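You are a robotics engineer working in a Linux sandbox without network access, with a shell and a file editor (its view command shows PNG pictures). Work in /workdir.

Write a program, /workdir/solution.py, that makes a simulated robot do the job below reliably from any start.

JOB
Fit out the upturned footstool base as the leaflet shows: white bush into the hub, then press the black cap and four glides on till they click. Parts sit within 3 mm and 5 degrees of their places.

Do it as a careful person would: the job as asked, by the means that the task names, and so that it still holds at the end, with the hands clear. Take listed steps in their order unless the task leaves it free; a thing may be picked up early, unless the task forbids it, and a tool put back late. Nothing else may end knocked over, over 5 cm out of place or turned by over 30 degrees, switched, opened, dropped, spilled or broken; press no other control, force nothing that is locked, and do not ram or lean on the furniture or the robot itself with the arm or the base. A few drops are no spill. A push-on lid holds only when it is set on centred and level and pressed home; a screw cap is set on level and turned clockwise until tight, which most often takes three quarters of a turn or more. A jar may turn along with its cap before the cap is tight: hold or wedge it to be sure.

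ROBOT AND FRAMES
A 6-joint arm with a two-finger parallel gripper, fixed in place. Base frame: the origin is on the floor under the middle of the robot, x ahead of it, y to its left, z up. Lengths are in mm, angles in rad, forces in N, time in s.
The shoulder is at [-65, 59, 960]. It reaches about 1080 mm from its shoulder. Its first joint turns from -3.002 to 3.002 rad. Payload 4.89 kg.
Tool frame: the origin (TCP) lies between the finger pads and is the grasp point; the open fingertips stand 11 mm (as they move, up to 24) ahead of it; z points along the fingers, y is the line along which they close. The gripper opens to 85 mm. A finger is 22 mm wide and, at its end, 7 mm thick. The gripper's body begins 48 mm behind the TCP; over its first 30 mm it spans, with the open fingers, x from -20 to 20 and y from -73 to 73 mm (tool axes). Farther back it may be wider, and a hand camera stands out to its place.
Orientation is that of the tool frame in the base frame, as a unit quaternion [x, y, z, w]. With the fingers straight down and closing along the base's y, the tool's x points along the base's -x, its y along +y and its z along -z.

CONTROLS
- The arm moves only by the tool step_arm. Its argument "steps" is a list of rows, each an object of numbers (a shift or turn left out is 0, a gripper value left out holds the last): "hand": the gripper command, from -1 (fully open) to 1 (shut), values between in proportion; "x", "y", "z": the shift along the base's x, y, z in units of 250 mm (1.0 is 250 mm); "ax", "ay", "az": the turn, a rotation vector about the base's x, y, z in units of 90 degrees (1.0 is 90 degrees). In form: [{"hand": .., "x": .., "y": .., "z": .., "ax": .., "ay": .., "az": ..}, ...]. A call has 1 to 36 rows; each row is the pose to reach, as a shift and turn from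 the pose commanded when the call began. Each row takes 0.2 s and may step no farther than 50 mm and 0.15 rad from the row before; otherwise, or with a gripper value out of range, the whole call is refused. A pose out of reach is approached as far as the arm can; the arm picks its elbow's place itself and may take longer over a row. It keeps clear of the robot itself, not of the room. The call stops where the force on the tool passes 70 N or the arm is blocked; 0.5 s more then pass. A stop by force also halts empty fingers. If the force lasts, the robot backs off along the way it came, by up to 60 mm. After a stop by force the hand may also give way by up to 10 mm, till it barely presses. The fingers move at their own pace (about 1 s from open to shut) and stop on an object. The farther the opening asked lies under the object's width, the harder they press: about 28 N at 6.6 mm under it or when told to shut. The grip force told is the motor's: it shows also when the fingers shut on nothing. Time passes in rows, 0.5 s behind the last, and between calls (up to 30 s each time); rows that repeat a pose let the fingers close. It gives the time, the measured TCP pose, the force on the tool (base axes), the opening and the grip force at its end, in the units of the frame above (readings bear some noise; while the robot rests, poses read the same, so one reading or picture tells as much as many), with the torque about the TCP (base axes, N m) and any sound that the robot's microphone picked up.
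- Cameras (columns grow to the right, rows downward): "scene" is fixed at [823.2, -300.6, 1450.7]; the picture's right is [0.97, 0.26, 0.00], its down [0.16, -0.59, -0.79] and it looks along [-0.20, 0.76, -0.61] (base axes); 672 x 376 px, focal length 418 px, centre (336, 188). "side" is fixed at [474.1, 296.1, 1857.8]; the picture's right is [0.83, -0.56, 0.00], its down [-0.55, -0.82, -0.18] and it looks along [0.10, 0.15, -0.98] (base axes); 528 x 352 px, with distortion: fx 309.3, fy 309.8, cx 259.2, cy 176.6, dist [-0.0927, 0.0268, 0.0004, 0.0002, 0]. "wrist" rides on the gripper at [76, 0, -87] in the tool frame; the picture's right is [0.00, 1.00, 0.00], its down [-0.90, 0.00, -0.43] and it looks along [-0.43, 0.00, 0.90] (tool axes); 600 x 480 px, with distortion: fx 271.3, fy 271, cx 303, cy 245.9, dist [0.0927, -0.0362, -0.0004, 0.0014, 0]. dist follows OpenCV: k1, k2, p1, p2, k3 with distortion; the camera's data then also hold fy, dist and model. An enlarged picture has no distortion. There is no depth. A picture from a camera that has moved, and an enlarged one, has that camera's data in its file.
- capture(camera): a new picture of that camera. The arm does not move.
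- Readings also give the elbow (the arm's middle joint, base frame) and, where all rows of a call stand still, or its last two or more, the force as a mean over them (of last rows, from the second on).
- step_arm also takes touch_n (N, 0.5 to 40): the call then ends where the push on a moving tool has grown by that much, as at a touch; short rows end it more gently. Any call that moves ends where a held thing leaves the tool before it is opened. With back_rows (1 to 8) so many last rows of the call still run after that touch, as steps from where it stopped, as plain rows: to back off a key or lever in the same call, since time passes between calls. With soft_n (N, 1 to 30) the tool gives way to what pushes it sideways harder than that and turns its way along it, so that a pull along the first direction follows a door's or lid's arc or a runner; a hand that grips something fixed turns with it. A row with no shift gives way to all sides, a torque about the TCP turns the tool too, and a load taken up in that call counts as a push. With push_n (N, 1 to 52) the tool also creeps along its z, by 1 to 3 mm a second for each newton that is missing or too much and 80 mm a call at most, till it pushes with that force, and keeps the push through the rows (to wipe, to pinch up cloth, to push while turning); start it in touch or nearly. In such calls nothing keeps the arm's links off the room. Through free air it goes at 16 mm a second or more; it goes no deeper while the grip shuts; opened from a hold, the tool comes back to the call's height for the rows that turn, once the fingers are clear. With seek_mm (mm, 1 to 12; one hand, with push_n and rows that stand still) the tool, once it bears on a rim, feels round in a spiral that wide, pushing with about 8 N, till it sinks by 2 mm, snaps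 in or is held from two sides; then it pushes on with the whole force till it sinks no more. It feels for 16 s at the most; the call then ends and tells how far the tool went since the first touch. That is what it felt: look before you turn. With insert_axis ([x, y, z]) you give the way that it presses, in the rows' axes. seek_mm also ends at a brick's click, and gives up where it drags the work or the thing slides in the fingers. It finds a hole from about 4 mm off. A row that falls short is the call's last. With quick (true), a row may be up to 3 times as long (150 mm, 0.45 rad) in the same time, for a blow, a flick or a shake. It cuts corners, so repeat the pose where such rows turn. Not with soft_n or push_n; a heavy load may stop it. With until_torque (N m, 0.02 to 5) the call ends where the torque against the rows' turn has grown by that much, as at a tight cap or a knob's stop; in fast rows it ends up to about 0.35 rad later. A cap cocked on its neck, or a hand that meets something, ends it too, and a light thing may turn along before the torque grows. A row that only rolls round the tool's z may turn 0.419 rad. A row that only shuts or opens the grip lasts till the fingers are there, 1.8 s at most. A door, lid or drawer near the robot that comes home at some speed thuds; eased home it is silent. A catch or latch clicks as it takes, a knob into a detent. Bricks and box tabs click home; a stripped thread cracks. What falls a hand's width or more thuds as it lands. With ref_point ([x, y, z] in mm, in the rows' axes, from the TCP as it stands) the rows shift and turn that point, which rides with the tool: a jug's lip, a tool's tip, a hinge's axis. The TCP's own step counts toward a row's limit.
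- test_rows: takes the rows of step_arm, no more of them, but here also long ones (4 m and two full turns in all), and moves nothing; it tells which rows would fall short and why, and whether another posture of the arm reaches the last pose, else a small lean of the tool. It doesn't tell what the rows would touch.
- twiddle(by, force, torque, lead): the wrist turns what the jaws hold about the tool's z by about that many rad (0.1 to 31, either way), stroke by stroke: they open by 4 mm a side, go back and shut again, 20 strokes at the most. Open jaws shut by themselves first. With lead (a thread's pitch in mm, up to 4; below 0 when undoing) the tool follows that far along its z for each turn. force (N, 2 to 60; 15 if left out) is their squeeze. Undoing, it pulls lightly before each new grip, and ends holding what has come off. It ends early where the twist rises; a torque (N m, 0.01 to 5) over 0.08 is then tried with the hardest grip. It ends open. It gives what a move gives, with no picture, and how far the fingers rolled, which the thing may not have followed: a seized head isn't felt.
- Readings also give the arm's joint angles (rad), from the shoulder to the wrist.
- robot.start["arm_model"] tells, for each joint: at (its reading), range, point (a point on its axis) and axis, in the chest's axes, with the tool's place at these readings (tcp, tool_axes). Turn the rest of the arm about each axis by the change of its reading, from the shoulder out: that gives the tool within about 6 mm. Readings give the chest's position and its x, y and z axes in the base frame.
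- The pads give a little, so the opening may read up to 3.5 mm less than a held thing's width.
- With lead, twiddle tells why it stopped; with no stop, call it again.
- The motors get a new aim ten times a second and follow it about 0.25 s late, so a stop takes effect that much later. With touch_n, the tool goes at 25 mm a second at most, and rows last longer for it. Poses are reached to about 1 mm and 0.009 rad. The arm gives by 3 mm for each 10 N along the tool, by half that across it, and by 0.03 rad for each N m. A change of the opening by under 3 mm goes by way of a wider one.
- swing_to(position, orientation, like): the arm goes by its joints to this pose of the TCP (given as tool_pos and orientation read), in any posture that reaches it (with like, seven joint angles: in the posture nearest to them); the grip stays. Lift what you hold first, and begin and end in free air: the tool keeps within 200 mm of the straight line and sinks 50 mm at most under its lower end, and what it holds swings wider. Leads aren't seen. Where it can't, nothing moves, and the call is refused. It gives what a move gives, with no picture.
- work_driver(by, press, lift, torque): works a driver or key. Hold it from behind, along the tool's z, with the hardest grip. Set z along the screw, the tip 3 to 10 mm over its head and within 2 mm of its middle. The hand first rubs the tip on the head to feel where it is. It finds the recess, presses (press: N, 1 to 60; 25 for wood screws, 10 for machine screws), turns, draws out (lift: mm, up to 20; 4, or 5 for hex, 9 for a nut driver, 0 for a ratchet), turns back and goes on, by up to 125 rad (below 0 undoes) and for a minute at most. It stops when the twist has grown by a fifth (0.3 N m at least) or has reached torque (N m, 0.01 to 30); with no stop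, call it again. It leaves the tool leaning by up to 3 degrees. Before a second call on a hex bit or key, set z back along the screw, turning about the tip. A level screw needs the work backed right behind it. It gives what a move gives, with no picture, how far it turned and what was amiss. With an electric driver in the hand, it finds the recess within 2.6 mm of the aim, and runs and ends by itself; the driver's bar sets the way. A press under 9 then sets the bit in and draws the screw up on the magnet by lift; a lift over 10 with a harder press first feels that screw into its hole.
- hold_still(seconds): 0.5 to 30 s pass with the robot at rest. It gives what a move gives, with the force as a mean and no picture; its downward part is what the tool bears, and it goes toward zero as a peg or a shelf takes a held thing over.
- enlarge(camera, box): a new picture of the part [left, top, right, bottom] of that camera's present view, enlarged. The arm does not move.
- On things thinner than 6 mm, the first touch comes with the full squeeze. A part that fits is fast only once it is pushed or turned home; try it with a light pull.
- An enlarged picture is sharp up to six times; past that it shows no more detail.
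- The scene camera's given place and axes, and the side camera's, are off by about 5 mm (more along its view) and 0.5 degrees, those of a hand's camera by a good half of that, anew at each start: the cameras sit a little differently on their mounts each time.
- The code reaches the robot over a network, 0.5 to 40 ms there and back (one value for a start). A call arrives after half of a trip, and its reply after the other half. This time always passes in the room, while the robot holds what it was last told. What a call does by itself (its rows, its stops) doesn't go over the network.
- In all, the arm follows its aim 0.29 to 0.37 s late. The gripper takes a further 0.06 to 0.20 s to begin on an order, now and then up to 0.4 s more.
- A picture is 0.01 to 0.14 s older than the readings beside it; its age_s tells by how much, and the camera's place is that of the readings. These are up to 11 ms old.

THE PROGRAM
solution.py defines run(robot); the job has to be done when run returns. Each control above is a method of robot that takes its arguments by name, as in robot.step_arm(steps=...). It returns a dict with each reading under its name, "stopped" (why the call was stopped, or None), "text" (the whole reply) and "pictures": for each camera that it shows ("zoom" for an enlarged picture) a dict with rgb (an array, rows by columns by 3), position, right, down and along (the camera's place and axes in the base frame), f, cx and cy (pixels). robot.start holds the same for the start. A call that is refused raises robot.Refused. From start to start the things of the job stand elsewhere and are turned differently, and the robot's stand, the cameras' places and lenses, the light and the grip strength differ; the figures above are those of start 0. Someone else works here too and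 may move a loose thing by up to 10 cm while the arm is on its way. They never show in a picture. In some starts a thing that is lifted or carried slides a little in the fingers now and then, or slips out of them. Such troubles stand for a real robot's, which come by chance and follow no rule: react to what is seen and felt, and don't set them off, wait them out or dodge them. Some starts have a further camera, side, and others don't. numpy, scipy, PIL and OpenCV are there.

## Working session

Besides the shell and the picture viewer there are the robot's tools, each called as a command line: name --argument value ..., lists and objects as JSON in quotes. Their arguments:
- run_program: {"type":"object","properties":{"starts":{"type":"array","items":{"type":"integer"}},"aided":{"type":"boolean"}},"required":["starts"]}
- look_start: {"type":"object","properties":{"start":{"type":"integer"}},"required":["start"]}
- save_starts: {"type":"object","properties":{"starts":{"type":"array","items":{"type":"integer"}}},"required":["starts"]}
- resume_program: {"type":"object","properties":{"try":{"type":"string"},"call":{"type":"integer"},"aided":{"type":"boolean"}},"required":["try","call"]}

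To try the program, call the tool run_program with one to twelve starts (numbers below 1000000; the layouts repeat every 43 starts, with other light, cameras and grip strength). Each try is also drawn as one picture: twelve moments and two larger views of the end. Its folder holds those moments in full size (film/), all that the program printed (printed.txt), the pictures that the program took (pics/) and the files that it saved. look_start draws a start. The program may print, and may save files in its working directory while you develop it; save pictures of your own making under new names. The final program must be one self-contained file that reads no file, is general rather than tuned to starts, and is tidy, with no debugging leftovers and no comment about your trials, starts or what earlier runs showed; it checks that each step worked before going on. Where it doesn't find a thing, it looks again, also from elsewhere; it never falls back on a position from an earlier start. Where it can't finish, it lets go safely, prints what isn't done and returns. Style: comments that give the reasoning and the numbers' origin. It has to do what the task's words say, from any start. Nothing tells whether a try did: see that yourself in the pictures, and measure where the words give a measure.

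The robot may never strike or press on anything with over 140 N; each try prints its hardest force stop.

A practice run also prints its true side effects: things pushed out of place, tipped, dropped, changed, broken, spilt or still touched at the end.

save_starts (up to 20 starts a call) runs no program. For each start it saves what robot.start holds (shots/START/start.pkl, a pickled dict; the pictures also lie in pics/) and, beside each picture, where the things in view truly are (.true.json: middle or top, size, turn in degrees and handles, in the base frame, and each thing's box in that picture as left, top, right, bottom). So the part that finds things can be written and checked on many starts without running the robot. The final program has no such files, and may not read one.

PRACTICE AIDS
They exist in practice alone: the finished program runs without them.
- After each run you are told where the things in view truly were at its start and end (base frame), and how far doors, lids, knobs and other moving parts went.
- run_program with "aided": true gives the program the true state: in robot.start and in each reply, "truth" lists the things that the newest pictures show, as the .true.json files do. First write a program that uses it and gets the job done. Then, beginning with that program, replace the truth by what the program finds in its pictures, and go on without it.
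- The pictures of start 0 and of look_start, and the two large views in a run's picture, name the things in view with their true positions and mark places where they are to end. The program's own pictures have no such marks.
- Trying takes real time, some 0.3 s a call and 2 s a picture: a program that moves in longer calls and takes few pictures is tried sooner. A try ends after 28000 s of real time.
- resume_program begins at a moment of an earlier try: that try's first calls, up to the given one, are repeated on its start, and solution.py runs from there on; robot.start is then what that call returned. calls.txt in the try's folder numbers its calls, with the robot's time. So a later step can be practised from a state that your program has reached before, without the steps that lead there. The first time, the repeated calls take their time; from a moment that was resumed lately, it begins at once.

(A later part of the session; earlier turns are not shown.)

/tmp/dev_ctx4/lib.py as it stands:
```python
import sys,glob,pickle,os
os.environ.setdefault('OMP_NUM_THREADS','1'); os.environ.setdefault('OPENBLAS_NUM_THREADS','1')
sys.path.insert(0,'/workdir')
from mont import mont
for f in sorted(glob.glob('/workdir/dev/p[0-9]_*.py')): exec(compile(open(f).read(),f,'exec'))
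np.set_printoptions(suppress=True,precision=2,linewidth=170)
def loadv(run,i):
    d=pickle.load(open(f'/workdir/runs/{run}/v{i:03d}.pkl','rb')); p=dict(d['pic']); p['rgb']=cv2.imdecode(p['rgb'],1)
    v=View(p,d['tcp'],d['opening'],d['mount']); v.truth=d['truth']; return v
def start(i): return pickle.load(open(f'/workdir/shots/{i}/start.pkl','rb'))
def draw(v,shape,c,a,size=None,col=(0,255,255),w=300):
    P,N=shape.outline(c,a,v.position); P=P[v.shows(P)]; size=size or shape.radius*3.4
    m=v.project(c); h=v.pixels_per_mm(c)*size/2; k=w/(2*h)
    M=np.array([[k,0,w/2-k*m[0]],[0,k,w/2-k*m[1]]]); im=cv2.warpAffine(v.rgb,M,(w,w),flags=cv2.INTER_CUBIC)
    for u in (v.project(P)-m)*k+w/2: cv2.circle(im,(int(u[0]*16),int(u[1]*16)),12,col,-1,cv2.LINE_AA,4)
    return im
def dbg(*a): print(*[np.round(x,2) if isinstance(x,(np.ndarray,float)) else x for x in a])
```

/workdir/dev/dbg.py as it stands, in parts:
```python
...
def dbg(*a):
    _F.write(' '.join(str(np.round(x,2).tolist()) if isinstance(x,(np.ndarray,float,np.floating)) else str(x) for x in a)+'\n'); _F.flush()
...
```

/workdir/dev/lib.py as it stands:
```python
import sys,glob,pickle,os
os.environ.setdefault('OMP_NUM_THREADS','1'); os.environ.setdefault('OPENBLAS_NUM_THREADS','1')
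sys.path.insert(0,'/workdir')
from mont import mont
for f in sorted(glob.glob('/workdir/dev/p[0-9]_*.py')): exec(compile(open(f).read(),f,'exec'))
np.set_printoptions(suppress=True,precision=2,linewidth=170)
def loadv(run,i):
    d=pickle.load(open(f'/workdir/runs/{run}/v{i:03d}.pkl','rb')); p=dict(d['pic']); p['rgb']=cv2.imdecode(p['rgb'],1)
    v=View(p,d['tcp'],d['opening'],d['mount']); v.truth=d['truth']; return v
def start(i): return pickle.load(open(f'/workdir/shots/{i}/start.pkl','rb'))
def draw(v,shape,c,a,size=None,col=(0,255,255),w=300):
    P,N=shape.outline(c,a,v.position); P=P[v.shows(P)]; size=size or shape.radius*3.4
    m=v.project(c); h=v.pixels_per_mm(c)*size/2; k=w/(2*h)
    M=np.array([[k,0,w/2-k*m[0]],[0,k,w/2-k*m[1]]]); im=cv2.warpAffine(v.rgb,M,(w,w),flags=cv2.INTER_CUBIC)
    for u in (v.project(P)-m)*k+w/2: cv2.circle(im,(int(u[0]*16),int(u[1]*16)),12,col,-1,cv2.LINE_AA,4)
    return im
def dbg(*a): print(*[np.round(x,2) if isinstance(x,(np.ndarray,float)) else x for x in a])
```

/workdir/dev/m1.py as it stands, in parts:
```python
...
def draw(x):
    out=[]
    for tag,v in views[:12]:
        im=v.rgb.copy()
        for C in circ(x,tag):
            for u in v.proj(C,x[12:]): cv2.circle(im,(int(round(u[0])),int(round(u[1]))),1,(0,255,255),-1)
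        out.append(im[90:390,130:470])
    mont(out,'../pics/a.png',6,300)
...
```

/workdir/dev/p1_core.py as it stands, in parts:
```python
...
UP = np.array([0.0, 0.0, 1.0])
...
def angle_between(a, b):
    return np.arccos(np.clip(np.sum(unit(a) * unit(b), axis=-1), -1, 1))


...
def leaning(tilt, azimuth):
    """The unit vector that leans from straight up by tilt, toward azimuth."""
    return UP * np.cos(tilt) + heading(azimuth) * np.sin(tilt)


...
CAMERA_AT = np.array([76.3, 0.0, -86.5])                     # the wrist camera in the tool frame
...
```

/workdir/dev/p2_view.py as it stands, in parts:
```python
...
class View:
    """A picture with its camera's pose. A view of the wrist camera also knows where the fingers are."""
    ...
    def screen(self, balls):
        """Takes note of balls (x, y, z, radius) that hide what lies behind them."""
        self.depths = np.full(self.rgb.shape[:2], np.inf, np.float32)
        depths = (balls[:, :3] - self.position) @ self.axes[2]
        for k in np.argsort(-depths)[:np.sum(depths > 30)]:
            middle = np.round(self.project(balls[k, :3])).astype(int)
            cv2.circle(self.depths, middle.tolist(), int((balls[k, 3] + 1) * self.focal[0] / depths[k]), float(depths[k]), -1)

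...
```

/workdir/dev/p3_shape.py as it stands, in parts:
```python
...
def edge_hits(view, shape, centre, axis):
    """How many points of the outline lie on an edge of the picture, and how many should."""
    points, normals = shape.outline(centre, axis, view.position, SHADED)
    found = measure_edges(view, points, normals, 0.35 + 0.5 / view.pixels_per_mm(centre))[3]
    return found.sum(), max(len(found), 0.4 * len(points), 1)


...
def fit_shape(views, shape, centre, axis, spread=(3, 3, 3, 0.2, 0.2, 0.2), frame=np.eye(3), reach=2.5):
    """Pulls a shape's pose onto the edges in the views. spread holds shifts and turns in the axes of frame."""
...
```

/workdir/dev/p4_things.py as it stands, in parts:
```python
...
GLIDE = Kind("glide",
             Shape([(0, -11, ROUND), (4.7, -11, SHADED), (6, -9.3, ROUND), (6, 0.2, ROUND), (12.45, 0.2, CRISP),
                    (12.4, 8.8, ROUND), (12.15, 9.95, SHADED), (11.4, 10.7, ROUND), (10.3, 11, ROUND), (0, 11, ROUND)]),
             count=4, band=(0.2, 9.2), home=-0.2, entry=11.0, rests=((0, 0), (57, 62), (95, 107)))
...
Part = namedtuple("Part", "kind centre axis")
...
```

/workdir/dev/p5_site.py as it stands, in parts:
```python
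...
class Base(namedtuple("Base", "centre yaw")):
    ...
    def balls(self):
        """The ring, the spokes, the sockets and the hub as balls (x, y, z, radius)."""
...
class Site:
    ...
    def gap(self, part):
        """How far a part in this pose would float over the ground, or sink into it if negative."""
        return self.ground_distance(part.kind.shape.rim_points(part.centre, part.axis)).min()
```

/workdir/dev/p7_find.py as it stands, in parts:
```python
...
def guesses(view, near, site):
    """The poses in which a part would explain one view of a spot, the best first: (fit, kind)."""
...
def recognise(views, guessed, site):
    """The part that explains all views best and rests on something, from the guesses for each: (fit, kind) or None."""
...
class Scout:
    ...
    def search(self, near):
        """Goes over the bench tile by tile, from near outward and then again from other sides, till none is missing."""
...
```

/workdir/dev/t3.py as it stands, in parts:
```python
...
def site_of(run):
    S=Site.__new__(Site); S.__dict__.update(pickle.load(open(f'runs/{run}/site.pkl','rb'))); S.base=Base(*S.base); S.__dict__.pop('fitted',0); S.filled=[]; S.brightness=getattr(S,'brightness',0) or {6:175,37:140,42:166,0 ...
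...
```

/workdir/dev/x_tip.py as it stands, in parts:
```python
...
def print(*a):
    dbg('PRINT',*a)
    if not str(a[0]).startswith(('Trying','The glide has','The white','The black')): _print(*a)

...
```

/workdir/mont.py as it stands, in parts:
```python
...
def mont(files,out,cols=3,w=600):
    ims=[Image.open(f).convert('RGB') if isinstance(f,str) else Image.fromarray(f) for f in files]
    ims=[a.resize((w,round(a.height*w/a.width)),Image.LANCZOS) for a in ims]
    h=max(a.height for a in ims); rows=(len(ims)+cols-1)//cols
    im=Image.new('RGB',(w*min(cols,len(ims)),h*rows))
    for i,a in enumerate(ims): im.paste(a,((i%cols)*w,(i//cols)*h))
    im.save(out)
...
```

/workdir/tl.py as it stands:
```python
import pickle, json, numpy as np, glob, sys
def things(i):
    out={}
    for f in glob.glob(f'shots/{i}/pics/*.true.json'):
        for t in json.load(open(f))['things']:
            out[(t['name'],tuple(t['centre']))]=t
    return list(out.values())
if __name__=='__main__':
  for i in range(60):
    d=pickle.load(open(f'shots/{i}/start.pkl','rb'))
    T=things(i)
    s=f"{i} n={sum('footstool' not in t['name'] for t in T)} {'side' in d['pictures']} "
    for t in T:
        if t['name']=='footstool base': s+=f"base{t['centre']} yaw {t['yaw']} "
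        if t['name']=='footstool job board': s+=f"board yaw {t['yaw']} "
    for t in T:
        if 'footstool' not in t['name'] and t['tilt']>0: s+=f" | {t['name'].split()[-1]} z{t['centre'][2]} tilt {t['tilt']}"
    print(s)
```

```bash
cd /workdir; grep -n -v -E '^(spots| insp)' runs/025_start18/dbg.txt | sed -n 1,140p | grep -n -A32 'PICK black' | cut -c1-220 | head -90
```

```text
54:135:PICK black cap [758.25, 311.31, 758.12] tilt 0.0 lean 0.0 cam -0.0 held [0.0, 0.0, 18.81] [0.0, 0.0, -1.0] 47.9
55-136: pre 110 0.94 [-0.02, -0.06, -0.02] TRUE t cap d=[0.2, 0.3, 0.1] tilt 0
56-137: at True [0.03, 0.1, 1.33] [-0.4, -0.6, -0.2] None
57-138: grip 31.3 [-0.02, -0.06, -0.2] 33.0
58-139:DROP black cap from [-25, 46, 58] to [([9, 55, 12], 180)]
59-140:PRINT Trying again: test drop
60-141:SETBACK test drop
61-142:PRINT The black cap has left the fingers.
62-146:   both black cap [745.92, 549.28, 763.39] 1.89 0.94 102.0 TRUE t cap d=[-0.1, 0.3, 0.4] tilt 180
63:147:PICK black cap [745.92, 549.28, 763.12] tilt 0.0 lean 0.0 cam -0.0 held [5.5, 0.0, 18.81] [0.0, 0.0, -1.0] 39.9
64-148: pre 114 0.98 [0.07, 0.42, 0.19] TRUE t cap d=[-0.0, 0.7, 0.3] tilt 180
65-149: at True [0.12, 1.25, 0.23] [0.8, -0.6, -0.2] None
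66-150: grip 32.0 [0.02, 0.13, 0.23] 33.0
67-151: swung 0.92 41.19
68-152: hand 115 0.91 moved [-0.94, 0.04, 0.76] 0.0 tilt 0.0 TRUE t cap d=[-0.3, 0.6, -0.3] tilt 180
69-153: seat 116 4 0.89 [-0.16, -0.14, 0.0]
70-154: swung 0.94 1.49
71-155: hand 117 0.93 moved [0.06, -0.07, 0.02] 0.0 tilt 0.0 TRUE t cap d=[0.7, 0.5, -0.1] tilt 180
72-156: swung 0.84 42.23
73-157: hand 118 0.92 moved [0.09, -0.09, -0.36] 0.0 tilt 0.0 TRUE t cap d=[0.5, 0.7, -0.2] tilt 180
74-158: in short 5.48 off [0.4, -0.69, 8.78] [-0.6, -0.5, 1.5] stopped in row 6: the force on 0
75-159: seek short 5.28 off [2.6, -2.79, 8.58] [-0.05, 0.07, 7.79] None 0
76-160:PRINT Trying again: the black cap did not go in
77-161:SETBACK the black cap did not go in
78-162: swung 0.94 41.37
79-163: hand 119 0.92 moved [0.18, 0.21, 0.32] 0.0 tilt 0.0 TRUE t cap d=[0.3, 0.5, -0.2] tilt 180
80-164: seat 120 4 0.79 [-0.21, -0.3, 0.0]
81-165: swung 0.86 42.66
82-166: hand 121 0.95 moved [-0.0, 0.16, -0.21] 0.0 tilt 0.0 TRUE t cap d=[0.4, 0.4, -0.5] tilt 180
83-167: swung 0.93 42.11
84-168: hand 122 0.9 moved [-0.18, -0.08, -0.19] 0.0 tilt 0.0 TRUE t cap d=[-0.1, 0.0, -0.3] tilt 180
85-169: in short 5.56 off [-0.22, -0.44, 8.86] [0.3, 0.2, 1.0] stopped in row 6: the force on 0
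86-170: seek short 5.36 off [1.98, -2.64, 8.66] [0.02, 0.17, 7.8] None 0
87-171:PRINT Trying again: the black cap did not go in
88-172:SETBACK the black cap did not go in
89-173:PUT [508.75, 552.13, 758.12] tilt 0.0 lean 0.0
90-174: down [0.1, -1.4, 0.16] [0.5, 0.1, 0.0] stopped in row 9: the force on
91-175:base again [700.28, 516.36, 751.12] [0.0, 0.0, 0.0] -0.83
92-178:   both black cap [509.98, 551.19, 757.64] 179.22 0.96 134.0 TRUE t cap d=[-0.0, 0.2, -0.4] tilt 180
93:179:PICK black cap [509.98, 551.19, 758.12] tilt 180.0 lean 45.0 cam 0.71 held [-7.99, 0.0, 20.01] [-0.71, 0.0, 0.71] 47.9
94-180: pre 126 0.99 [-0.01, -0.14, 0.04] TRUE t cap d=[-0.0, 0.1, 0.2] tilt 180
95-181: at True [1.06, 0.77, -0.04] [0.1, -0.7, 0.0] None
96-182: grip 31.0 [0.27, -0.21, 0.03] 32.6
97-183: swung 0.91 24.67
98-184: hand 127 0.98 moved [0.78, -0.54, -0.1] 0.0 tilt 180.0 TRUE t cap d=[0.7, -0.0, 0.5] tilt 178
99-185:PUT [353.55, 708.06, 756.7] tilt 100.0 lean 35.0
100-186: down [-1.44, 0.2, -0.12] [0.3, 1.0, 1.5] None
101-189:   both black cap [346.96, 708.98, 755.9] 81.39 0.86 93.0 TRUE t cap d=[-2.0, -0.0, -0.1] tilt 90
102:190:PICK black cap [346.96, 708.98, 756.58] tilt 81.39 lean 13.89 cam -0.24 held [0.65, 0.0, 14.97] [0.92, 0.0, -0.38] 47.9
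103-191: pre 130 0.78 [0.02, -0.31, 0.03] TRUE t cap d=[-2.0, -0.3, 0.6] tilt 90
104-192: at True [-0.17, 0.3, -0.71] [0.4, 0.0, 0.1] None
105-193: grip 31.6 [0.1, -0.06, -0.01] 32.9
106-194: swung 0.84 36.54
107-195: hand 131 0.84 moved [-1.53, 0.48, 1.21] 36.54 tilt 44.86 TRUE t cap d=[-0.7, 0.9, -0.6] tilt 89
108-196:PUT [353.55, 708.06, 754.05] tilt 30.96 lean 0.0
109-197: down [1.36, -0.38, 2.16] [0.0, 0.6, 1.0] stopped in row 9: the force on
110-200:   both black cap [352.04, 705.51, 754.49] 90.11 0.86 82.0 TRUE t cap d=[0.0, -0.5, -1.5] tilt 90
111:201:PICK black cap [352.04, 705.51, 755.79] tilt 90.11 lean 22.61 cam 0.38 held [-0.65, 0.0, 14.97] [-0.92, 0.0, -0.38] 47.9
112-202: pre 134 0.96 [0.07, 0.05, -0.0] TRUE t cap d=[0.1, -0.4, -0.2] tilt 90
113-203: at True [0.42, -0.35, -0.41] [0.1, 0.9, -0.5] None
114-204: grip 31.7 [-0.22, 0.14, -0.14] 32.7
115-205: swung 0.74 1.95
116-206: hand 135 0.69 moved [0.73, -0.05, -1.44] 0.0 tilt 90.11 TRUE t cap d=[0.1, -0.3, 1.3] tilt 89
117-207:PUT [353.55, 708.06, 755.8] tilt 35.0 lean 32.5
118-208: down [-0.55, -0.03, -0.47] [1.1, 0.5, -0.5] None
119-211:   both black cap [354.62, 708.39, 746.39] 179.11 0.92 119.0 TRUE t cap d=[-0.4, 0.4, -0.6] tilt 180
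120:212:PICK black cap [354.62, 708.39, 747.12] tilt 180.0 lean 45.0 cam -0.71 held [7.99, 0.0, 20.01] [0.71, 0.0, 0.71] 47.9
121-213: pre 138 0.96 [0.27, -0.1, -0.26] TRUE t cap d=[-0.1, 0.3, -0.1] tilt 180
122-214: at True [0.15, -0.28, -0.97] [0.6, -0.1, 0.5] None
123-215: grip 31.7 [0.32, 0.1, 0.15] 32.9
124-216: swung 0.93 0.02
125-217: hand 139 0.93 moved [0.6, -0.33, -0.35] 0.0 tilt 180.0 TRUE t cap d=[0.7, -0.5, -0.2] tilt 180
126-218:PUT [353.55, 708.06, 756.7] tilt 100.0 lean 35.0
127-219: down [-0.6, -0.54, 0.22] [-0.9, 0.6, 0.2] None
128-222:   both black cap [350.08, 704.79, 755.5] 90.37 0.92 109.5 TRUE t cap d=[0.1, 0.8, -0.5] tilt 90
129:223:PICK black cap [350.08, 704.79, 756.1] tilt 90.37 lean 22.87 cam -0.39 held [0.65, 0.0, 14.97] [0.92, 0.0, -0.38] 47.9
130-224: pre 142 0.92 [0.1, -0.4, -0.11] TRUE t cap d=[0.2, 0.4, -0.0] tilt 90
131-225: at True [-0.18, 0.13, -0.42] [0.3, 0.8, -0.5] None
132-226: grip 31.4 [0.0, 0.06, 0.02] 32.8
133-227: swung 0.89 36.74
134-228: hand 143 0.9 moved [0.03, 0.1, 0.51] 0.0 tilt 90.37 TRUE t cap d=[0.6, 0.1, -0.3] tilt 90
135-229:PUT [353.55, 708.06, 754.69] tilt 35.0 lean 32.5
136-230: down [0.24, 0.24, 0.08] [0.0, -0.6, -1.1] None
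137-233:   both black cap [343.55, 707.87, 747.05] 3.14 0.98 128.5 TRUE t cap d=[0.6, -0.1, 0.0] tilt 0
138:234:PICK black cap [343.55, 707.87, 747.12] tilt 0.0 lean 0.0 cam -0.0 held [0.0, 0.0, 18.81] [0.0, 0.0, -1.0] 47.9
139-235: pre 146 0.99 [-0.43, -0.03, -0.09] TRUE t cap d=[0.1, -0.2, 0.0] tilt 0
140-236: at True [-0.96, -0.41, -0.67] [-0.5, -1.2, 0.0] None
```

```bash
cd /workdir; cat runs/*/dbg.txt | grep -E '^ (swung|hand)' | awk '/swung/{s=$2; a=$3} /hand/{if (s!="") print s,a,$0; s=""}' | python3 -c "
import sys,re
n=0
for l in sys.stdin:
    t=l.split()
    sw,ang,share=float(t[0]),float(t[1]),float(t[4])
    n+=1
    m=re.search(r'\] ([\d.]+) tilt ([\d.]+) ?(.*)',l)
    if float(m.group(1))>3 or share<0.6: print(sw,ang,share,m.group(1),'tilt',m.group(2),m.group(3))
print(n)
"
```

```text
0.63 16.65 0.5 0.0 tilt 47.46 TRUE glide d=[-3.0, 1.0, -2.6] tilt 57
0.75 9.8 0.55 0.0 tilt 0.0 TRUE glide d=[-0.5, 3.7, -1.0] tilt 10
0.86 10.86 0.86 10.86 tilt 10.86 TRUE glide d=[-0.3, -0.8, 0.9] tilt 9
0.72 9.42 0.72 9.42 tilt 57.11 TRUE glide d=[0.5, -1.3, 1.0] tilt 57
0.52 15.2 0.4 0.0 tilt 143.09 TRUE  bush d=[-2.6, 0.2, 6.0] tilt 142
0.45 25.99 0.41 0.0 tilt 180.0 TRUE  bush d=[0.6, 0.5, -1.1] tilt 180
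0.53 46.94 0.42 0.0 tilt 180.0 TRUE  bush d=[0.8, 0.6, -1.8] tilt 180
0.69 55.89 0.69 55.89 tilt 55.89 TRUE t cap d=[-3.3, -9.7, -0.6] tilt 0
0.0 0.0 0.0 0.0 tilt 0.0 TRUE t cap d=[-142.8, 3.3, 64.3] tilt 0
0.57 30.77 0.5 0.0 tilt 57.68 TRUE glide d=[1.0, 0.6, 2.8] tilt 57
0.19 7.21 0.15 0.0 tilt 180.0 TRUE  bush d=[-6.7, 1.4, 21.2] tilt 154
0.41 0.47 0.45 0.0 tilt 55.48 TRUE  bush d=[-1.3, -1.4, 0.9] tilt 56
0.65 58.94 0.65 58.94 tilt 58.94 TRUE glide d=[-9.3, 14.0, 8.6] tilt 7
0.69 62.07 0.69 62.07 tilt 62.07 TRUE glide d=[-4.5, 6.8, -8.3] tilt 65
0.57 64.04 0.57 64.04 tilt 46.13 TRUE glide d=[-6.4, -1.4, 2.6] tilt 77
0.35 31.32 0.35 31.32 tilt 49.22 TRUE glide d=[-10.8, -3.4, 2.6] tilt 77
0.84 36.54 0.84 36.54 tilt 44.86 TRUE t cap d=[-0.7, 0.9, -0.6] tilt 89
659
```

```bash
cd /workdir; cat > dev/t13.py <<'E'
import glob,re
rests={'glide':[0,57,95,180],'t cap':[0,90,180],' bush':[0,69,180]}
rows=[]
for f in sorted(glob.glob('/workdir/runs/0[12]*/dbg.txt')):
    if f.split('/')[3]<'014': continue
    L=open(f).read().split('\n')
    for i,l in enumerate(L):
        m=re.match(r'   both (\w+ ?\w*) \[(.*?)\] ([\d.]+) ([\d.]+) ([-\d.]+) TRUE (.....) d=\[(.*?)\] tilt (\d+)',l)
        if m:
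            last=not L[i+1].startswith(' insp') or not L[i+2].startswith('   both')
            tilt,share,tt=float(m[3]),float(m[4]),float(m[8]); d=sum(float(x)**2 for x in m[7].split(','))**.5
            off=min(abs(tilt-r) for r in rests[m[6]])
            rows.append((f.split('/')[3],m[1],m[6],tilt,tt,share,round(d,1),round(off,1),last))
print(len(rows))
for r in rows:
    if r[7]>4 or abs(r[3]-r[4])>8 or r[6]>2.5 or r[5]<0.68: print(r)
E
python3 dev/t13.py; ls runs/024_start12 | head; du -sh runs
```

```text
554
('014_start0', 'black cap', 't cap', 9.04, 0.0, 0.97, 1.0, 9.0, True)
('014_start1', 'glide', 'glide', 124.57, 57.0, 0.45, 10.5, 29.6, False)
('014_start1', 'glide', 'glide', 119.44, 57.0, 0.58, 10.6, 24.4, False)
('014_start28', 'black cap', 't cap', 31.17, 31.0, 0.92, 0.9, 31.2, True)
('015_start13', 'black cap', 'glide', 103.22, 0.0, 0.45, 183.3, 8.2, True)
('015_start13', 'glide', 't cap', 100.97, 0.0, 0.33, 52.9, 11.0, True)
('015_start13', 'black cap', 'glide', 88.27, 0.0, 0.11, 75.5, 6.7, True)
('015_start13', 'white bush', 'glide', 108.24, 0.0, 0.34, 29.1, 13.2, True)
('015_start13', 'white bush', 'glide', 71.24, 0.0, 0.12, 256.5, 14.2, True)
('015_start13', 'glide', 'glide', 54.69, 0.0, 0.47, 214.0, 2.3, False)
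('015_start13', 'glide', 'glide', 54.71, 0.0, 0.35, 214.3, 2.3, True)
('015_start13', 'white bush', 'glide', 68.49, 0.0, 0.34, 72.7, 11.5, True)
('015_start16', 'black cap', 't cap', 9.09, 0.0, 0.8, 1.2, 9.1, True)
('015_start17', 'black cap', 't cap', 5.94, 0.0, 0.87, 1.3, 5.9, True)
('015_start33', 'glide', 'glide', 47.66, 57.0, 0.67, 2.6, 9.3, False)
('015_start33', 'glide', 'glide', 47.46, 57.0, 0.68, 2.8, 9.5, True)
('015_start33', 'black cap', ' bush', 82.07, 0.0, 0.33, 111.5, 13.1, True)
('015_start33', 'black cap', 't cap', 8.1, 0.0, 0.88, 1.1, 8.1, True)
('015_start37', 'black cap', 't cap', 34.5, 35.0, 0.93, 0.7, 34.5, True)
('015_start42', 'black cap', 't cap', 27.13, 27.0, 0.93, 1.3, 27.1, True)
('015_start42', 'glide', 'glide', 44.05, 57.0, 0.74, 2.2, 13.0, True)
('015_start6', 'glide', 'glide', 47.95, 57.0, 0.68, 1.6, 9.0, False)
('015_start6', 'glide', 'glide', 47.97, 57.0, 0.63, 1.8, 9.0, True)
('015_start8', 'black cap', 't cap', 4.52, 0.0, 0.99, 0.8, 4.5, True)
('016_start33', 'white bush', ' bush', 68.95, 0.0, 0.26, 139.2, 0.0, True)
('019_start11', 'glide', 'glide', 7.71, 0.0, 0.81, 1.3, 7.7, True)
('019_start11', 'black cap', 't cap', 9.43, 0.0, 0.85, 1.0, 9.4, True)
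('019_start11', 'glide', 'glide', 56.74, 57.0, 0.67, 0.5, 0.3, False)
('019_start11', 'glide', 'glide', 146.48, 57.0, 0.43, 6.9, 33.5, True)
('019_start2', 'white bush', 'glide', 112.35, 0.0, 0.18, 123.5, 17.3, True)
('019_start2', 'white bush', 'glide', 71.03, 0.0, 0.29, 110.3, 14.0, True)
('019_start2', 'white bush', 'glide', 74.81, 0.0, 0.37, 121.2, 17.8, True)
('019_start2', 'glide', 'glide', 99.34, 0.0, 0.35, 258.4, 4.3, True)
('019_start2', 'white bush', 'glide', 102.12, 0.0, 0.46, 100.0, 7.1, False)
('019_start2', 'white bush', 'glide', 65.19, 0.0, 0.28, 103.8, 8.2, True)
('019_start2', 'glide', 'glide', 165.52, 57.0, 0.43, 3.6, 14.5, True)
('019_start3', 'glide', 'glide', 94.2, 0.0, 0.3, 59.0, 0.8, True)
('019_start3', 'black cap', ' bush', 101.92, 0.0, 0.29, 270.1, 32.9, True)
('019_start3', 'glide', 'glide', 54.11, 0.0, 0.27, 315.1, 2.9, True)
('019_start5', 'glide', 'glide', 4.44, 0.0, 0.88, 1.2, 4.4, True)
('019_start5', 'white bush', ' bush', 143.09, 143.0, 0.98, 0.6, 36.9, True)
('019_start5', 'white bush', 'glide', 99.71, 0.0, 0.41, 133.5, 4.7, True)
('019_start5', 'glide', 'glide', 60.42, 0.0, 0.39, 126.8, 3.4, True)
('020_start4', 'glide', 'glide', 105.06, 0.0, 0.48, 156.8, 10.1, False)
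('020_start4', 'glide', 'glide', 105.24, 0.0, 0.32, 157.6, 10.2, True)
('021_start12', 'white bush', 'glide', 71.38, 0.0, 0.49, 101.2, 14.4, False)
('021_start12', 'glide', 't cap', 101.59, 0.0, 0.46, 168.7, 11.6, False)
('021_start12', 'glide', 't cap', 98.64, 0.0, 0.29, 165.1, 8.6, True)
('021_start12', 'white bush', 'glide', 69.65, 0.0, 0.44, 53.0, 12.7, True)
('021_start12', 'white bush', 'glide', 101.87, 0.0, 0.45, 132.9, 6.9, True)
('021_start12', 'glide', 'glide', 58.87, 0.0, 0.38, 332.9, 1.9, True)
('021_start12', 'white bush', ' bush', 67.51, 180.0, 0.49, 89.6, 1.5, False)
('021_start12', 'glide', ' bush', 97.01, 180.0, 0.26, 78.3, 28.0, True)
('021_start12', 'glide', 'glide', 109.17, 0.0, 0.41, 357.5, 14.2, True)
('021_start14', 'white bush', 'glide', 70.45, 0.0, 0.23, 198.3, 13.5, True)
('021_start14', 'white bush', 'glide', 96.14, 0.0, 0.41, 213.8, 1.1, True)
('021_start14', 'glide', 'glide', 99.83, 0.0, 0.4, 238.9, 4.8, True)
('021_start14', 'white bush', 'glide', 64.4, 0.0, 0.12, 143.2, 7.4, True)
('021_start14', 'glide', 'glide', 101.69, 0.0, 0.37, 186.6, 6.7, True)
('021_start14', 'white bush', 'glide', 76.98, 0.0, 0.23, 165.4, 18.0, True)
('021_start14', 'black cap', 'glide', 95.57, 0.0, 0.29, 238.9, 0.6, True)
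('021_start14', 'glide', 'glide', 165.63, 57.0, 0.52, 1.4, 14.4, False)
('021_start14', 'glide', 'glide', 53.15, 0.0, 0.31, 148.3, 3.9, True)
('021_start14', 'glide', ' bush', 95.81, 0.0, 0.39, 198.3, 26.8, True)
('021_start14', 'glide', 'glide', 176.32, 57.0, 0.44, 4.3, 3.7, True)
('021_start14', 'glide', 'glide', 98.79, 0.0, 0.36, 213.0, 3.8, True)
('021_start14', 'glide', 'glide', 101.05, 0.0, 0.43, 293.6, 6.0, True)
('021_start14', 'glide', 'glide', 57.89, 0.0, 0.39, 181.8, 0.9, True)
('021_start18', 'glide', 't cap', 100.45, 0.0, 0.39, 81.9, 10.5, True)
('021_start18', 'white bush', 't cap', 82.15, 0.0, 0.28, 119.9, 7.8, True)
('021_start18', 'glide', 'glide', 66.42, 0.0, 0.52, 211.1, 9.4, False)
('021_start18', 'glide', 'glide', 94.0, 0.0, 0.24, 241.4, 1.0, True)
('021_start18', 'white bush', 'glide', 69.59, 0.0, 0.25, 226.2, 12.6, True)
('021_start18', 'glide', 'glide', 70.46, 0.0, 0.21, 175.3, 13.5, True)
('021_start18', 'glide', 'glide', 89.83, 0.0, 0.52, 261.4, 5.2, False)
('021_start18', 'glide', 'glide', 93.24, 0.0, 0.51, 269.9, 1.8, False)
('021_start18', 'glide', 'glide', 93.23, 0.0, 0.44, 270.0, 1.8, True)
('021_start18', 'white bush', ' bush', 76.12, 69.0, 0.4, 78.1, 7.1, True)
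('021_start18', 'glide', 'glide', 87.06, 0.0, 0.43, 192.3, 7.9, True)
('021_start18', 'glide', 'glide', 82.56, 0.0, 0.5, 264.8, 12.4, False)
('021_start18', 'glide', 'glide', 94.77, 0.0, 0.41, 260.7, 0.2, True)
('021_start18', 'glide', 'glide', 101.35, 0.0, 0.5, 186.8, 6.3, False)
('021_start18', 'white bush', 'glide', 98.91, 0.0, 0.57, 192.2, 3.9, False)
('021_start18', 'glide', 'glide', 97.19, 0.0, 0.41, 189.2, 2.2, True)
('021_start18', 'glide', 'glide', 88.8, 0.0, 0.58, 260.6, 6.2, False)
('021_start18', 'glide', 'glide', 96.64, 0.0, 0.42, 268.7, 1.6, True)
('021_start18', 'glide', 'glide', 97.89, 57.0, 0.34, 118.7, 2.9, True)
('021_start18', 'glide', 'glide', 98.68, 57.0, 0.31, 154.0, 3.7, True)
('021_start18', 'white bush', 'glide', 82.88, 0.0, 0.12, 208.9, 12.1, True)
('021_start18', 'glide', 'glide', 98.42, 0.0, 0.35, 167.5, 3.4, True)
('021_start18', 'white bush', 'glide', 67.06, 0.0, 0.5, 150.4, 10.1, False)
('021_start18', 'white bush', ' bush', 108.81, 0.0, 0.47, 211.4, 39.8, False)
('021_start18', 'white bush', ' bush', 100.15, 0.0, 0.51, 206.8, 31.2, False)
('021_start18', 'glide', ' bush', 55.8, 0.0, 0.26, 217.1, 13.2, True)
('021_start18', 'white bush', ' bush', 71.47, 0.0, 0.5, 229.9, 2.5, False)
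('021_start18', 'white bush', ' bush', 71.48, 0.0, 0.5, 230.9, 2.5, False)
('021_start18', 'glide', ' bush', 90.93, 0.0, 0.38, 235.8, 21.9, True)
('021_start18', 'glide', ' bush', 65.49, 0.0, 0.47, 211.1, 3.5, False)
('021_start18', 'white bush', ' bush', 101.91, 0.0, 0.22, 201.6, 32.9, True)
('021_start18', 'white bush', ' bush', 87.17, 0.0, 0.62, 192.2, 18.2, False)
('021_start18', 'glide', ' bush', 97.17, 0.0, 0.46, 196.4, 28.2, True)
('021_start18', 'white bush', ' bush', 100.37, 0.0, 0.39, 248.7, 31.4, True)
('021_start18', 'white bush', 'glide', 80.1, 0.0, 0.2, 128.1, 14.9, True)
('021_start18', 'white bush', 'glide', 98.25, 57.0, 0.32, 79.2, 3.2, True)
('021_start18', 'white bush', ' bush', 84.54, 0.0, 0.39, 218.1, 15.5, True)
('021_start18', 'white bush', ' bush', 82.84, 0.0, 0.49, 192.4, 13.8, False)
('021_start18', 'glide', ' bush', 104.24, 0.0, 0.29, 239.1, 35.2, True)
('021_start18', 'white bush', ' bush', 108.67, 0.0, 0.49, 211.2, 39.7, False)
('021_start18', 'glide', ' bush', 24.62, 0.0, 0.27, 219.3, 24.6, True)
('021_start18', 'white bush', ' bush', 87.52, 0.0, 0.63, 190.6, 18.5, False)
('021_start18', 'glide', ' bush', 90.06, 0.0, 0.55, 193.0, 21.1, True)
('021_start18', 'white bush', 'glide', 66.99, 0.0, 0.18, 99.2, 10.0, True)
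('021_start18', 'glide', 'glide', 99.57, 0.0, 0.43, 190.8, 4.6, True)
('021_start18', 'white bush', 'glide', 77.37, 57.0, 0.41, 52.7, 17.6, True)
('021_start5', 'glide', ' bush', 98.76, 55.0, 0.28, 34.7, 29.8, True)
('021_start5', 'white bush', 'glide', 68.94, 0.0, 0.39, 124.7, 11.9, True)
('021_start5', 'white bush', 'glide', 58.35, 0.0, 0.1, 108.8, 1.4, True)
('021_start5', 'glide', ' bush', 59.24, 55.0, 0.28, 160.2, 9.8, True)
('021_start5', 'white bush', ' bush', 55.33, 55.0, 0.92, 0.7, 13.7, True)
('021_start5', 'white bush', ' bush', 55.48, 55.0, 0.91, 1.0, 13.5, True)
('021_start5', 'glide', 'glide', 94.27, 0.0, 0.36, 127.0, 0.7, True)
('021_start5', 'glide', 'glide', 103.26, 0.0, 0.42, 113.3, 8.3, True)
('021_start5', 'white bush', 'glide', 103.48, 0.0, 0.43, 166.4, 8.5, True)
('021_start5', 'white bush', 'glide', 113.76, 0.0, 0.3, 127.9, 18.8, True)
('021_start5', 'black cap', 'glide', 101.78, 0.0, 0.4, 159.5, 6.8, True)
('021_start5', 'glide', ' bush', 99.38, 0.0, 0.42, 186.6, 30.4, True)
('021_start5', 'white bush', 'glide', 68.5, 0.0, 0.5, 184.6, 11.5, False)
('021_start5', 'glide', 't cap', 92.64, 18.0, 0.32, 184.6, 2.6, True)
('021_start5', 'white bush', ' bush', 73.84, 0.0, 0.27, 183.2, 4.8, True)
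('021_start5', 'black cap', 't cap', 116.18, 18.0, 0.47, 204.4, 26.2, False)
('021_start5', 'glide', 't cap', 97.64, 18.0, 0.3, 210.1, 7.6, True)
('021_start5', 'black cap', 't cap', 18.61, 18.0, 0.91, 0.3, 18.6, True)
('021_start5', 'glide', 'glide', 159.62, 159.0, 0.95, 1.3, 20.4, True)
('021_start5', 'glide', 'glide', 124.75, 57.0, 0.63, 9.8, 29.8, False)
('021_start5', 'glide', 'glide', 123.55, 57.0, 0.62, 10.5, 28.5, False)
('021_start7', 'black cap', 't cap', 7.99, 0.0, 0.84, 1.3, 8.0, True)
('024_start12', 'glide', 'glide', 175.1, 57.0, 0.49, 4.9, 4.9, False)
('024_start12', 'glide', 'glide', 17.91, 57.0, 0.68, 5.1, 17.9, True)
('024_start18', 'glide', 'glide', 4.63, 0.0, 0.87, 0.7, 4.6, True)
('024_start18', 'glide', 't cap', 107.37, 0.0, 0.39, 85.8, 17.4, True)
('024_start18', 'white bush', 't cap', 100.92, 0.0, 0.43, 77.8, 10.9, True)
('024_start18', 'white bush', 'glide', 106.89, 0.0, 0.19, 222.3, 11.9, True)
('024_start18', 'white bush', 'glide', 98.98, 0.0, 0.5, 242.9, 4.0, False)
('024_start18', 'white bush', 'glide', 66.18, 0.0, 0.16, 222.7, 9.2, True)
('024_start18', 'glide', 'glide', 97.05, 0.0, 0.41, 210.0, 2.0, True)
('024_start18', 'glide', 'glide', 92.18, 0.0, 0.54, 263.9, 2.8, False)
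('024_start18', 'white bush', 'glide', 95.41, 0.0, 0.26, 253.8, 0.4, True)
('024_start18', 'black cap', 't cap', 7.71, 0.0, 0.9, 0.5, 7.7, True)
('024_start18', 'black cap', 't cap', 6.72, 0.0, 0.93, 0.3, 6.7, True)
('024_start18', 'black cap', 't cap', 6.41, 0.0, 0.98, 0.5, 6.4, True)
('024_start7', 'white bush', 'glide', 102.55, 95.0, 0.42, 112.2, 7.5, True)
('024_start7', 'glide', 'glide', 69.32, 0.0, 0.28, 126.0, 12.3, True)
('024_start7', 'glide', 'glide', 66.01, 0.0, 0.32, 136.1, 9.0, True)
('024_start7', 'white bush', 'glide', 63.04, 0.0, 0.27, 113.8, 6.0, True)
('024_start7', 'white bush', 'glide', 67.6, 0.0, 0.4, 135.0, 10.6, True)
('024_start7', 'white bush', 'glide', 65.9, 0.0, 0.32, 129.5, 8.9, True)
('024_start7', 'glide', 'glide', 96.22, 95.0, 0.28, 109.5, 1.2, True)
('025_start18', 'black cap', 't cap', 7.22, 0.0, 0.97, 0.4, 7.2, True)
('025_start18', 'glide', 't cap', 100.55, 0.0, 0.38, 76.0, 10.5, True)
('025_start18', 'glide', 'glide', 93.5, 0.0, 0.37, 186.6, 1.5, True)
('025_start18', 'glide', 'glide', 52.35, 0.0, 0.21, 246.6, 4.6, True)
('025_start18', 'glide', 'glide', 68.2, 0.0, 0.2, 164.5, 11.2, True)
('025_start18', 'glide', 'glide', 90.29, 0.0, 0.46, 237.7, 4.7, False)
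('025_start18', 'white bush', 'glide', 66.01, 0.0, 0.21, 249.4, 9.0, True)
('025_start18', 'glide', 'glide', 96.11, 0.0, 0.48, 278.9, 1.1, False)
('025_start18', 'glide', 'glide', 82.17, 0.0, 0.27, 287.3, 12.8, True)
('025_start18', 'black cap', 'glide', 118.94, 0.0, 0.12, 326.4, 23.9, True)
('025_start18', 'black cap', 't cap', 1.89, 180.0, 0.94, 0.5, 1.9, True)
('025_start18', 'black cap', 't cap', 81.39, 90.0, 0.86, 2.0, 8.6, True)
('025_start21', 'glide', 'glide', 0.58, 0.0, 0.67, 3.3, 0.6, False)
('025_start21', 'glide', 't cap', 86.17, 0.0, 0.26, 99.5, 3.8, True)
('025_start21', 'white bush', 't cap', 98.35, 0.0, 0.45, 128.7, 8.3, True)
('025_start21', 'black cap', 't cap', 6.89, 0.0, 0.94, 0.9, 6.9, True)
('025_start21', 'glide', 'glide', 92.23, 0.0, 0.24, 122.5, 2.8, True)
('025_start23', 'black cap', 't cap', 4.56, 0.0, 0.97, 0.6, 4.6, True)
calls.txt
dbg.txt
film
film.png
moves.txt
pics
printed.txt
site.pkl
solution.py
616M	runs
```

```bash
cd /workdir; for d in runs/*; do n=$(ls $d/v*.pkl 2>/dev/null | wc -l); m=$(ls $d/pics 2>/dev/null | wc -l); [ $n -gt 0 -o $m -gt 0 ] && echo -n "$(basename $d):$n/$m "; done; echo; cat dev/t3.py; ls runs/024_start12/pics | head -5; nproc
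```

```text
023_start3:0/102 024_start12:0/296 024_start18:0/434 024_start19:0/238 024_start7:0/340 025_start18:181/374 025_start21:199/410 025_start23:122/256 
from lib import *
import re,time
from tl import things
os.chdir('/workdir')
def site_of(run):
    S=Site.__new__(Site); S.__dict__.update(pickle.load(open(f'runs/{run}/site.pkl','rb'))); S.base=Base(*S.base); S.__dict__.pop('fitted',0); S.filled=[]; S.brightness=getattr(S,'brightness',0) or {6:175,37:140,42:166,0:170}[int(run.split('start')[1])]; S.loose=[]; return S
def truth(run):
    s=int(run.split('start')[1])%43 or 43
    return [t for t in things(s) if 'footstool' not in t['name']]
def insps(run):
    L=open(f'runs/{run}/dbg.txt').read().split('\n')
    for i,l in enumerate(L):
        m=re.match(r' insp (\[.*?\]) (\d+)',l)
        if m: yield np.array(eval(m[1])),int(m[2]),L[i+1].startswith('   both')
def tiles(run):
    for l in open(f'runs/{run}/dbg.txt'):
        if l.startswith('spots'):
            a=l.split(None,2); yield int(a[1]),eval('['+(a[2].replace(') (','),(') if len(a)>2 else '')+']')
if __name__=='__main__':
  ims=[]
  for run in ('011_start6','011_start37','011_start42'):
    T=truth(run); C=np.array([t['centre'] for t in T]); tr=[];fa=[]
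    for no,sp in tiles(run):
        for g,r in sp:
            d=np.linalg.norm(C[:,:2]-g,axis=1); (tr if d.min()<13 else fa).append(r)
    print(run,len(T),sorted(tr),len(fa),sorted(fa)[-12:])
    for near,no,both in insps(run):
        d=np.linalg.norm(C[:,:2]-near[:2],axis=1); t=T[d.argmin()]
        if d.min()<13 and both:
            V=[loadv(run,no),loadv(run,no+1)]; k=[k for k in KINDS if k.name.split()[-1] in t['name']][0]
            f=max([fit_shape(V,k.shape,np.array(t['centre']),leaning(np.radians(t['tilt']),az)) for az in np.arange(12 if t['tilt']%180 else 1)*np.pi/6],key=lambda f:f.merit)
            o=[]
            for v in V:
                F=frame_about(unit(f.centre-v.position)); g=fit_shape([v],k.shape,f.centre,f.axis,(3,3,FIXED,FIXED,FIXED,FIXED),F,reach=1); o.append(f'{np.linalg.norm(g.centre-f.centre):.2f}/{g.share:.2f}')
                ims.append(draw(v,k.shape,f.centre,f.axis,w=225,size=56))
            print('   ',k.name,f.centre-t['centre'],round(np.degrees(angle_between(f.axis,UP))),t['tilt'],round(f.share,2),*o)
  mont(ims[:40],'pics/a.png',8,225)
000_scene.json
000_scene.png
000_side.json
000_side.png
000_wrist.json
2
```

```bash
cd /workdir; grep -n -B8 -A12 '17.91' runs/024_start12/dbg.txt | cut -c1-200; grep calib runs/024_start12/dbg.txt; ls runs/024_start12/pics | sed -n 6,14p; cat runs/024_start12/pics/$(ls runs/024_start12/pics | grep zoom.json | head -1)
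```

```text
220- insp [330.43, 614.64, 751.73] 115 ('glide', 0.8, 29, 2) ('glide', 0.76, 24, 28) ('glide', 0.61, 11, 36)
221- insp [337.78, 617.45, 751.05] 116 ('glide', 0.62, 12, 32) ('glide', 0.59, 8, 39) ('glide', 0.59, 8, 6)
222-   both
223-spots 117 ([338.0, 472.0], 0.22) ([255.0, 473.0], 0.12) ([279.0, 488.0], 0.12) ([233.0, 498.0], 0.13) ([257.0, 505.0], 0.1) ([235.0, 524.0], 0.26) ([274.0, 532.0], 0.12) ([335.0, 549.0], 0.12) ([3
224- insp [337.57, 617.45, 759.38] 118 ('glide', 0.79, 33, 15) ('glide', 0.79, 28, 2) ('glide', 0.78, 26, 13)
225- insp [337.2, 618.23, 755.2] 119 ('glide', 0.72, 27, 100) ('glide', 0.53, 3, 11) ('glide', 0.5, 0, 31)
226-   both glide [338.53, 618.39, 751.3] 175.1 0.49 -1.5 TRUE glide d=[-4.5, 1.4, 1.3] tilt 57
227- insp [338.53, 618.39, 751.3] 120 ('glide', 0.76, 28, 23) ('glide', 0.68, 20, 24) ('glide', 0.6, 12, 147)
228:   both glide [338.64, 619.63, 749.61] 17.91 0.68 57.0 TRUE glide d=[-4.4, 2.6, -0.4] tilt 57
229:PICK glide [338.64, 619.63, 751.11] tilt 17.91 lean 17.91 cam -0.31 held [0.0, 0.0, 21.71] [0.0, 0.0, -1.0] 40.9
230- pre 121 0.46 [-0.59, -0.96, -1.02] TRUE glide d=[-5.0, 1.7, 0.1] tilt 57
231- at True [0.32, -0.06, -0.14] [0.3, 1.2, -0.2] None
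232- grip 15.8 [-1.24, -0.58, 4.53] 27.7
233- swung 0.57 64.04
234- hand 122 0.57 moved [2.37, 1.79, 3.99] 64.04 tilt 46.13 TRUE glide d=[-6.4, -1.4, 2.6] tilt 77
235-PRINT Trying again: the glide does not sit squarely in the fingers
236-SETBACK the glide does not sit squarely in the fingers
237- swung 0.35 31.32
238- hand 123 0.35 moved [5.11, 5.57, 3.01] 31.32 tilt 49.22 TRUE glide d=[-10.8, -3.4, 2.6] tilt 77
239-PRINT Trying again: the glide does not sit squarely in the fingers
240-SETBACK the glide does not sit squarely in the fingers
241-PUT [514.23, 629.38, 762.38] tilt 0.0 lean 0.0
calib 17 [-1.45, -1.51, -5.59] [0.21, -0.3, -0.27] [664.87, 410.08, 751.38] 0.15 0.13 0.26
000_wrist.png
005_wrist.json
005_wrist.png
008_wrist.json
008_wrist.png
009_zoom.json
009_zoom.png
010_zoom.json
010_zoom.png
{"position": [604.6, 374.6, 1169.6], "right": [-0.5645, 0.8254, 0.0017], "down": [0.7464, 0.5095, 0.4281], "along": [0.3526, 0.243, -0.9037], "f": 1626.8, "cx": 632.1, "cy": 101.5, "age_s": 0.047}
```

```bash
cd /workdir; cat > dev/t14.py <<'E'
from t3 import *
import json
from PIL import Image
def pview(run,no):
    fs=sorted(f for f in glob.glob(f'runs/{run}/pics/*.json') if not os.path.basename(f).startswith('000') and 'scene' not in f and 'side' not in f and 'true' not in f)
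    d=json.load(open(fs[no])); d['rgb']=np.array(Image.open(fs[no][:-5]+'.png').convert('RGB'))
    l=[l for l in open(f'runs/{run}/dbg.txt') if l.startswith('calib')][-1]
    a,b=re.findall(r'\[.*?\]',l)[:2]; mount=np.array(eval(a)+list(np.radians(eval(b))))
    v=View(d,None,None,mount); v.tcp=v.told_position-v.tool@CAMERA_AT; v.opening=40; return v
if __name__=='__main__':
    run='024_start12'; S=site_of(run); c=np.array([343.0,617.0,750.0])
    V=[pview(run,n) for n in (115,116,118,119,120)]
    for v in V: v.screen(S.base.balls())
    F=[fit_shape(V,GLIDE.shape,c,leaning(1.0,az)) for az in np.arange(24)*np.pi/12]
    f=max(F,key=lambda f:f.merit); print(f, np.degrees(angle_between(f.axis,UP)), S.gap(Part(GLIDE,f.centre,f.axis)))
    for v in V: print(edge_hits(v,GLIDE.shape,f.centre,f.axis))
    mont([draw(v,GLIDE.shape,f.centre+100,f.axis,w=260,size=56)*0 if 0 else draw(v,GLIDE.shape,f.centre,f.axis,w=260,size=56) for v in V],'pics/a.png',5,260)
E
cd dev; python3 t14.py
```

```text
Fit(centre=array([342.79, 617.19, 750.76]), axis=array([-0.83,  0.16,  0.54]), hits=np.int64(377), count=np.int64(505)) 57.48031612535161 0.052437765140894044
(np.int64(73), 101)
(np.int64(89), 107)
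(np.int64(71), 103)
(np.int64(73), 104)
(np.int64(71), 90)
```

View /workdir/pics/a.png

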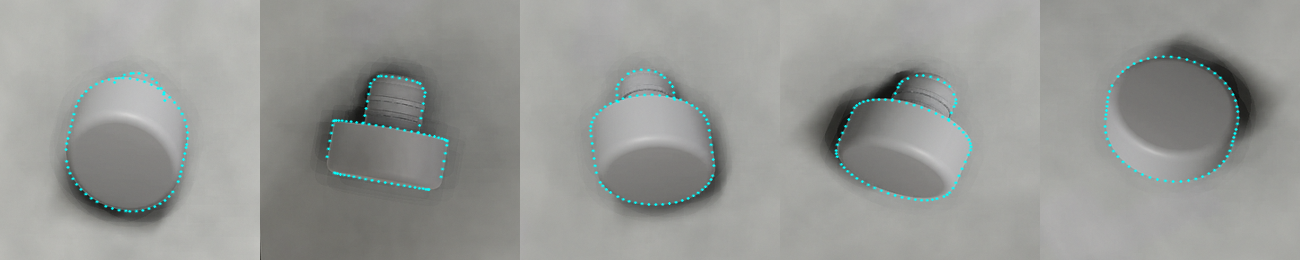

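```bash
cd /workdir; cat > dev/t15.py <<'E'
# offline check of guesses+recognise on pairs of saved views with known truth
from t14 import *
import sys
from multiprocessing import Pool
def cases():
    out=[]
    for d in sorted(glob.glob('runs/02[3-9]_*')+glob.glob('runs/0[3-9]?_*')):
        run=os.path.basename(d)
        if not os.path.exists(d+'/dbg.txt') or not os.path.exists(d+'/pics') : continue
        L=open(d+'/dbg.txt').read().split('\n'); i=0
        while i<len(L)-2:
            m=re.match(r' insp (\[.*?\]) (\d+)',L[i]); m2=re.match(r' insp (\[.*?\]) (\d+)',L[i+1])
            if m and m2 and L[i+2].startswith('   both'):
                nos=[int(m[2]),int(m2[2])]; j=i+2; T=None
                while True:
                    t=re.match(r'   both (\w+ ?\w*) (\[.*?\]) ([\d.]+) ([\d.]+) ([-\d.]+) TRUE (.....) d=(\[.*?\]) tilt (\d+)',L[j])
                    if t: T=(t[6],np.array(eval(t[2]))-eval(t[7]),int(t[8]))
                    m3=re.match(r' insp (\[.*?\]) (\d+)',L[j+1])
                    if m3 and L[j+2].startswith('   both'): nos.append(int(m3[2])); j+=2
                    else: break
                near=np.array(eval(m[1]))
                if T and np.linalg.norm(T[1]-near)>25: T=None
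                out.append((run,near,np.array(eval(m2[1])),nos,T)); i=j
            i+=1
    return out
def one(c):
    run,near,near2,nos,T=c; S=site_of(run); t0=time.time()
    V=[pview(run,n) for n in nos[:2]]
    for v in V: v.screen(S.base.balls())
    G=[guesses(V[0],near,S)]; G.append(guesses(V[1],near2,S))
    r=recognise(V,G,S); dt=time.time()-t0
    if r is None: return run,nos,T,None,dt
    f,k=r; return run,nos,T,(k.name[-5:],f.centre,np.degrees(angle_between(f.axis,UP)),f.share),dt
if __name__=='__main__':
    C=cases(); C=[c for i,c in enumerate(C) if (c[4] and c[4][2]%180) or i%int(sys.argv[1])==0 or (c[0],c[3][0]) in (('024_start12',115),)]
    R=Pool(2).map(one,C,1); ok=0; n=0; fa=[]
    for run,nos,T,r,dt in R:
        if T is None:
            if r: fa.append(round(float(r[3]),2))
            continue
        n+=1
        good=r and r[0]==T[0] and np.linalg.norm(r[1]-T[1])<2.2 and abs(r[2]-T[2])<(10 if T[2]%180==0 else 5)
        ok+=bool(good)
        if not good or r[3]<0.68: print('OK ' if good else 'BAD',run,nos,T[0],T[2],r and (r[0],round(np.linalg.norm(r[1]-T[1]),1),round(r[2]),round(float(r[3]),2)))
    print(ok,n,'false',sorted(fa)[-10:],'time',np.mean([r[4] for r in R]))
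E
cd dev; time python3 t15.py 2
```

```text
BAD 024_start12 [63, 64] t cap 0 ('k cap', np.float64(0.3), 1, 0.77)
BAD 024_start12 [118, 119, 120] glide 57 ('glide', np.float64(1.4), 166, 0.44)
BAD 024_start18 [38, 39] glide 0 None
BAD 024_start18 [94, 95] glide 0 None
BAD 024_start18 [101, 102]  bush 0 None
BAD 024_start18 [114, 115] t cap 0 ('k cap', np.float64(1.1), 1, 0.88)
BAD 024_start18 [134, 135] t cap 0 ('k cap', np.float64(0.6), 0, 0.83)
BAD 024_start18 [140, 141] t cap 0 ('k cap', np.float64(1.1), 3, 0.83)
BAD 024_start18 [148, 149] t cap 0 ('k cap', np.float64(1.4), 0, 0.85)
BAD 024_start18 [152, 153] t cap 0 ('k cap', np.float64(2.4), 1, 0.83)
BAD 024_start18 [156, 157] t cap 0 ('k cap', np.float64(1.9), 0, 0.84)
BAD 024_start18 [160, 161] t cap 0 ('k cap', np.float64(2.7), 0, 0.87)
BAD 024_start18 [175, 176] glide 180 None
BAD 024_start18 [178, 179] glide 57 None
BAD 024_start18 [182, 183] glide 57 None
BAD 024_start18 [194, 195] glide 57 None
BAD 024_start19 [58, 59] t cap 180 ('k cap', np.float64(0.5), 180, 0.97)
BAD 024_start19 [66, 67] t cap 90 ('k cap', np.float64(0.6), 90, 0.86)
BAD 024_start19 [74, 75] t cap 90 ('k cap', np.float64(0.7), 90, 0.85)
BAD 024_start7 [39, 40] t cap 0 ('k cap', np.float64(1.3), 7, 0.91)
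BAD 024_start7 [59, 60] t cap 90 ('k cap', np.float64(1.6), 90, 0.82)
BAD 024_start7 [67, 68] t cap 90 ('k cap', np.float64(0.6), 90, 0.92)
BAD 025_start18 [34, 35] t cap 0 ('k cap', np.float64(0.5), 7, 0.97)
BAD 025_start18 [124, 125] t cap 180 ('k cap', np.float64(0.4), 179, 0.96)
BAD 025_start18 [128, 129] t cap 90 ('k cap', np.float64(0.3), 90, 0.84)
BAD 025_start18 [132, 133] t cap 90 ('k cap', np.float64(1.6), 90, 0.88)
BAD 025_start18 [140, 141] t cap 90 ('k cap', np.float64(1.0), 90, 0.92)
BAD 025_start21 [39, 40] t cap 0 ('k cap', np.float64(1.2), 0, 0.84)
BAD 025_start21 [128, 129] t cap 180 ('k cap', np.float64(0.9), 180, 0.93)
BAD 025_start21 [132, 133] t cap 90 ('k cap', np.float64(1.2), 90, 0.81)
BAD 025_start21 [136, 137] t cap 0 ('k cap', np.float64(1.0), 1, 0.82)
BAD 025_start21 [182, 183] glide 95 ('glide', np.float64(2.3), 94, 0.78)
BAD 025_start23 [31, 32] glide 0 ('glide', np.float64(3.1), 177, 0.59)
BAD 025_start23 [39, 40] t cap 0 ('k cap', np.float64(1.1), 5, 0.97)
BAD 025_start23 [67, 68] t cap 180 ('k cap', np.float64(1.1), 180, 0.96)
BAD 025_start23 [71, 72] t cap 90 ('k cap', np.float64(0.3), 90, 0.93)
BAD 025_start23 [75, 76] t cap 0 ('k cap', np.float64(0.6), 5, 0.97)
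44 81 false [0.32, 0.35, 0.4, 0.55, 0.56, 0.84, 0.84, 0.85, 0.86, 0.92] time 3.5619238635240973
real	3m34.400s
user	6m54.221s
sys	0m0.720s
```

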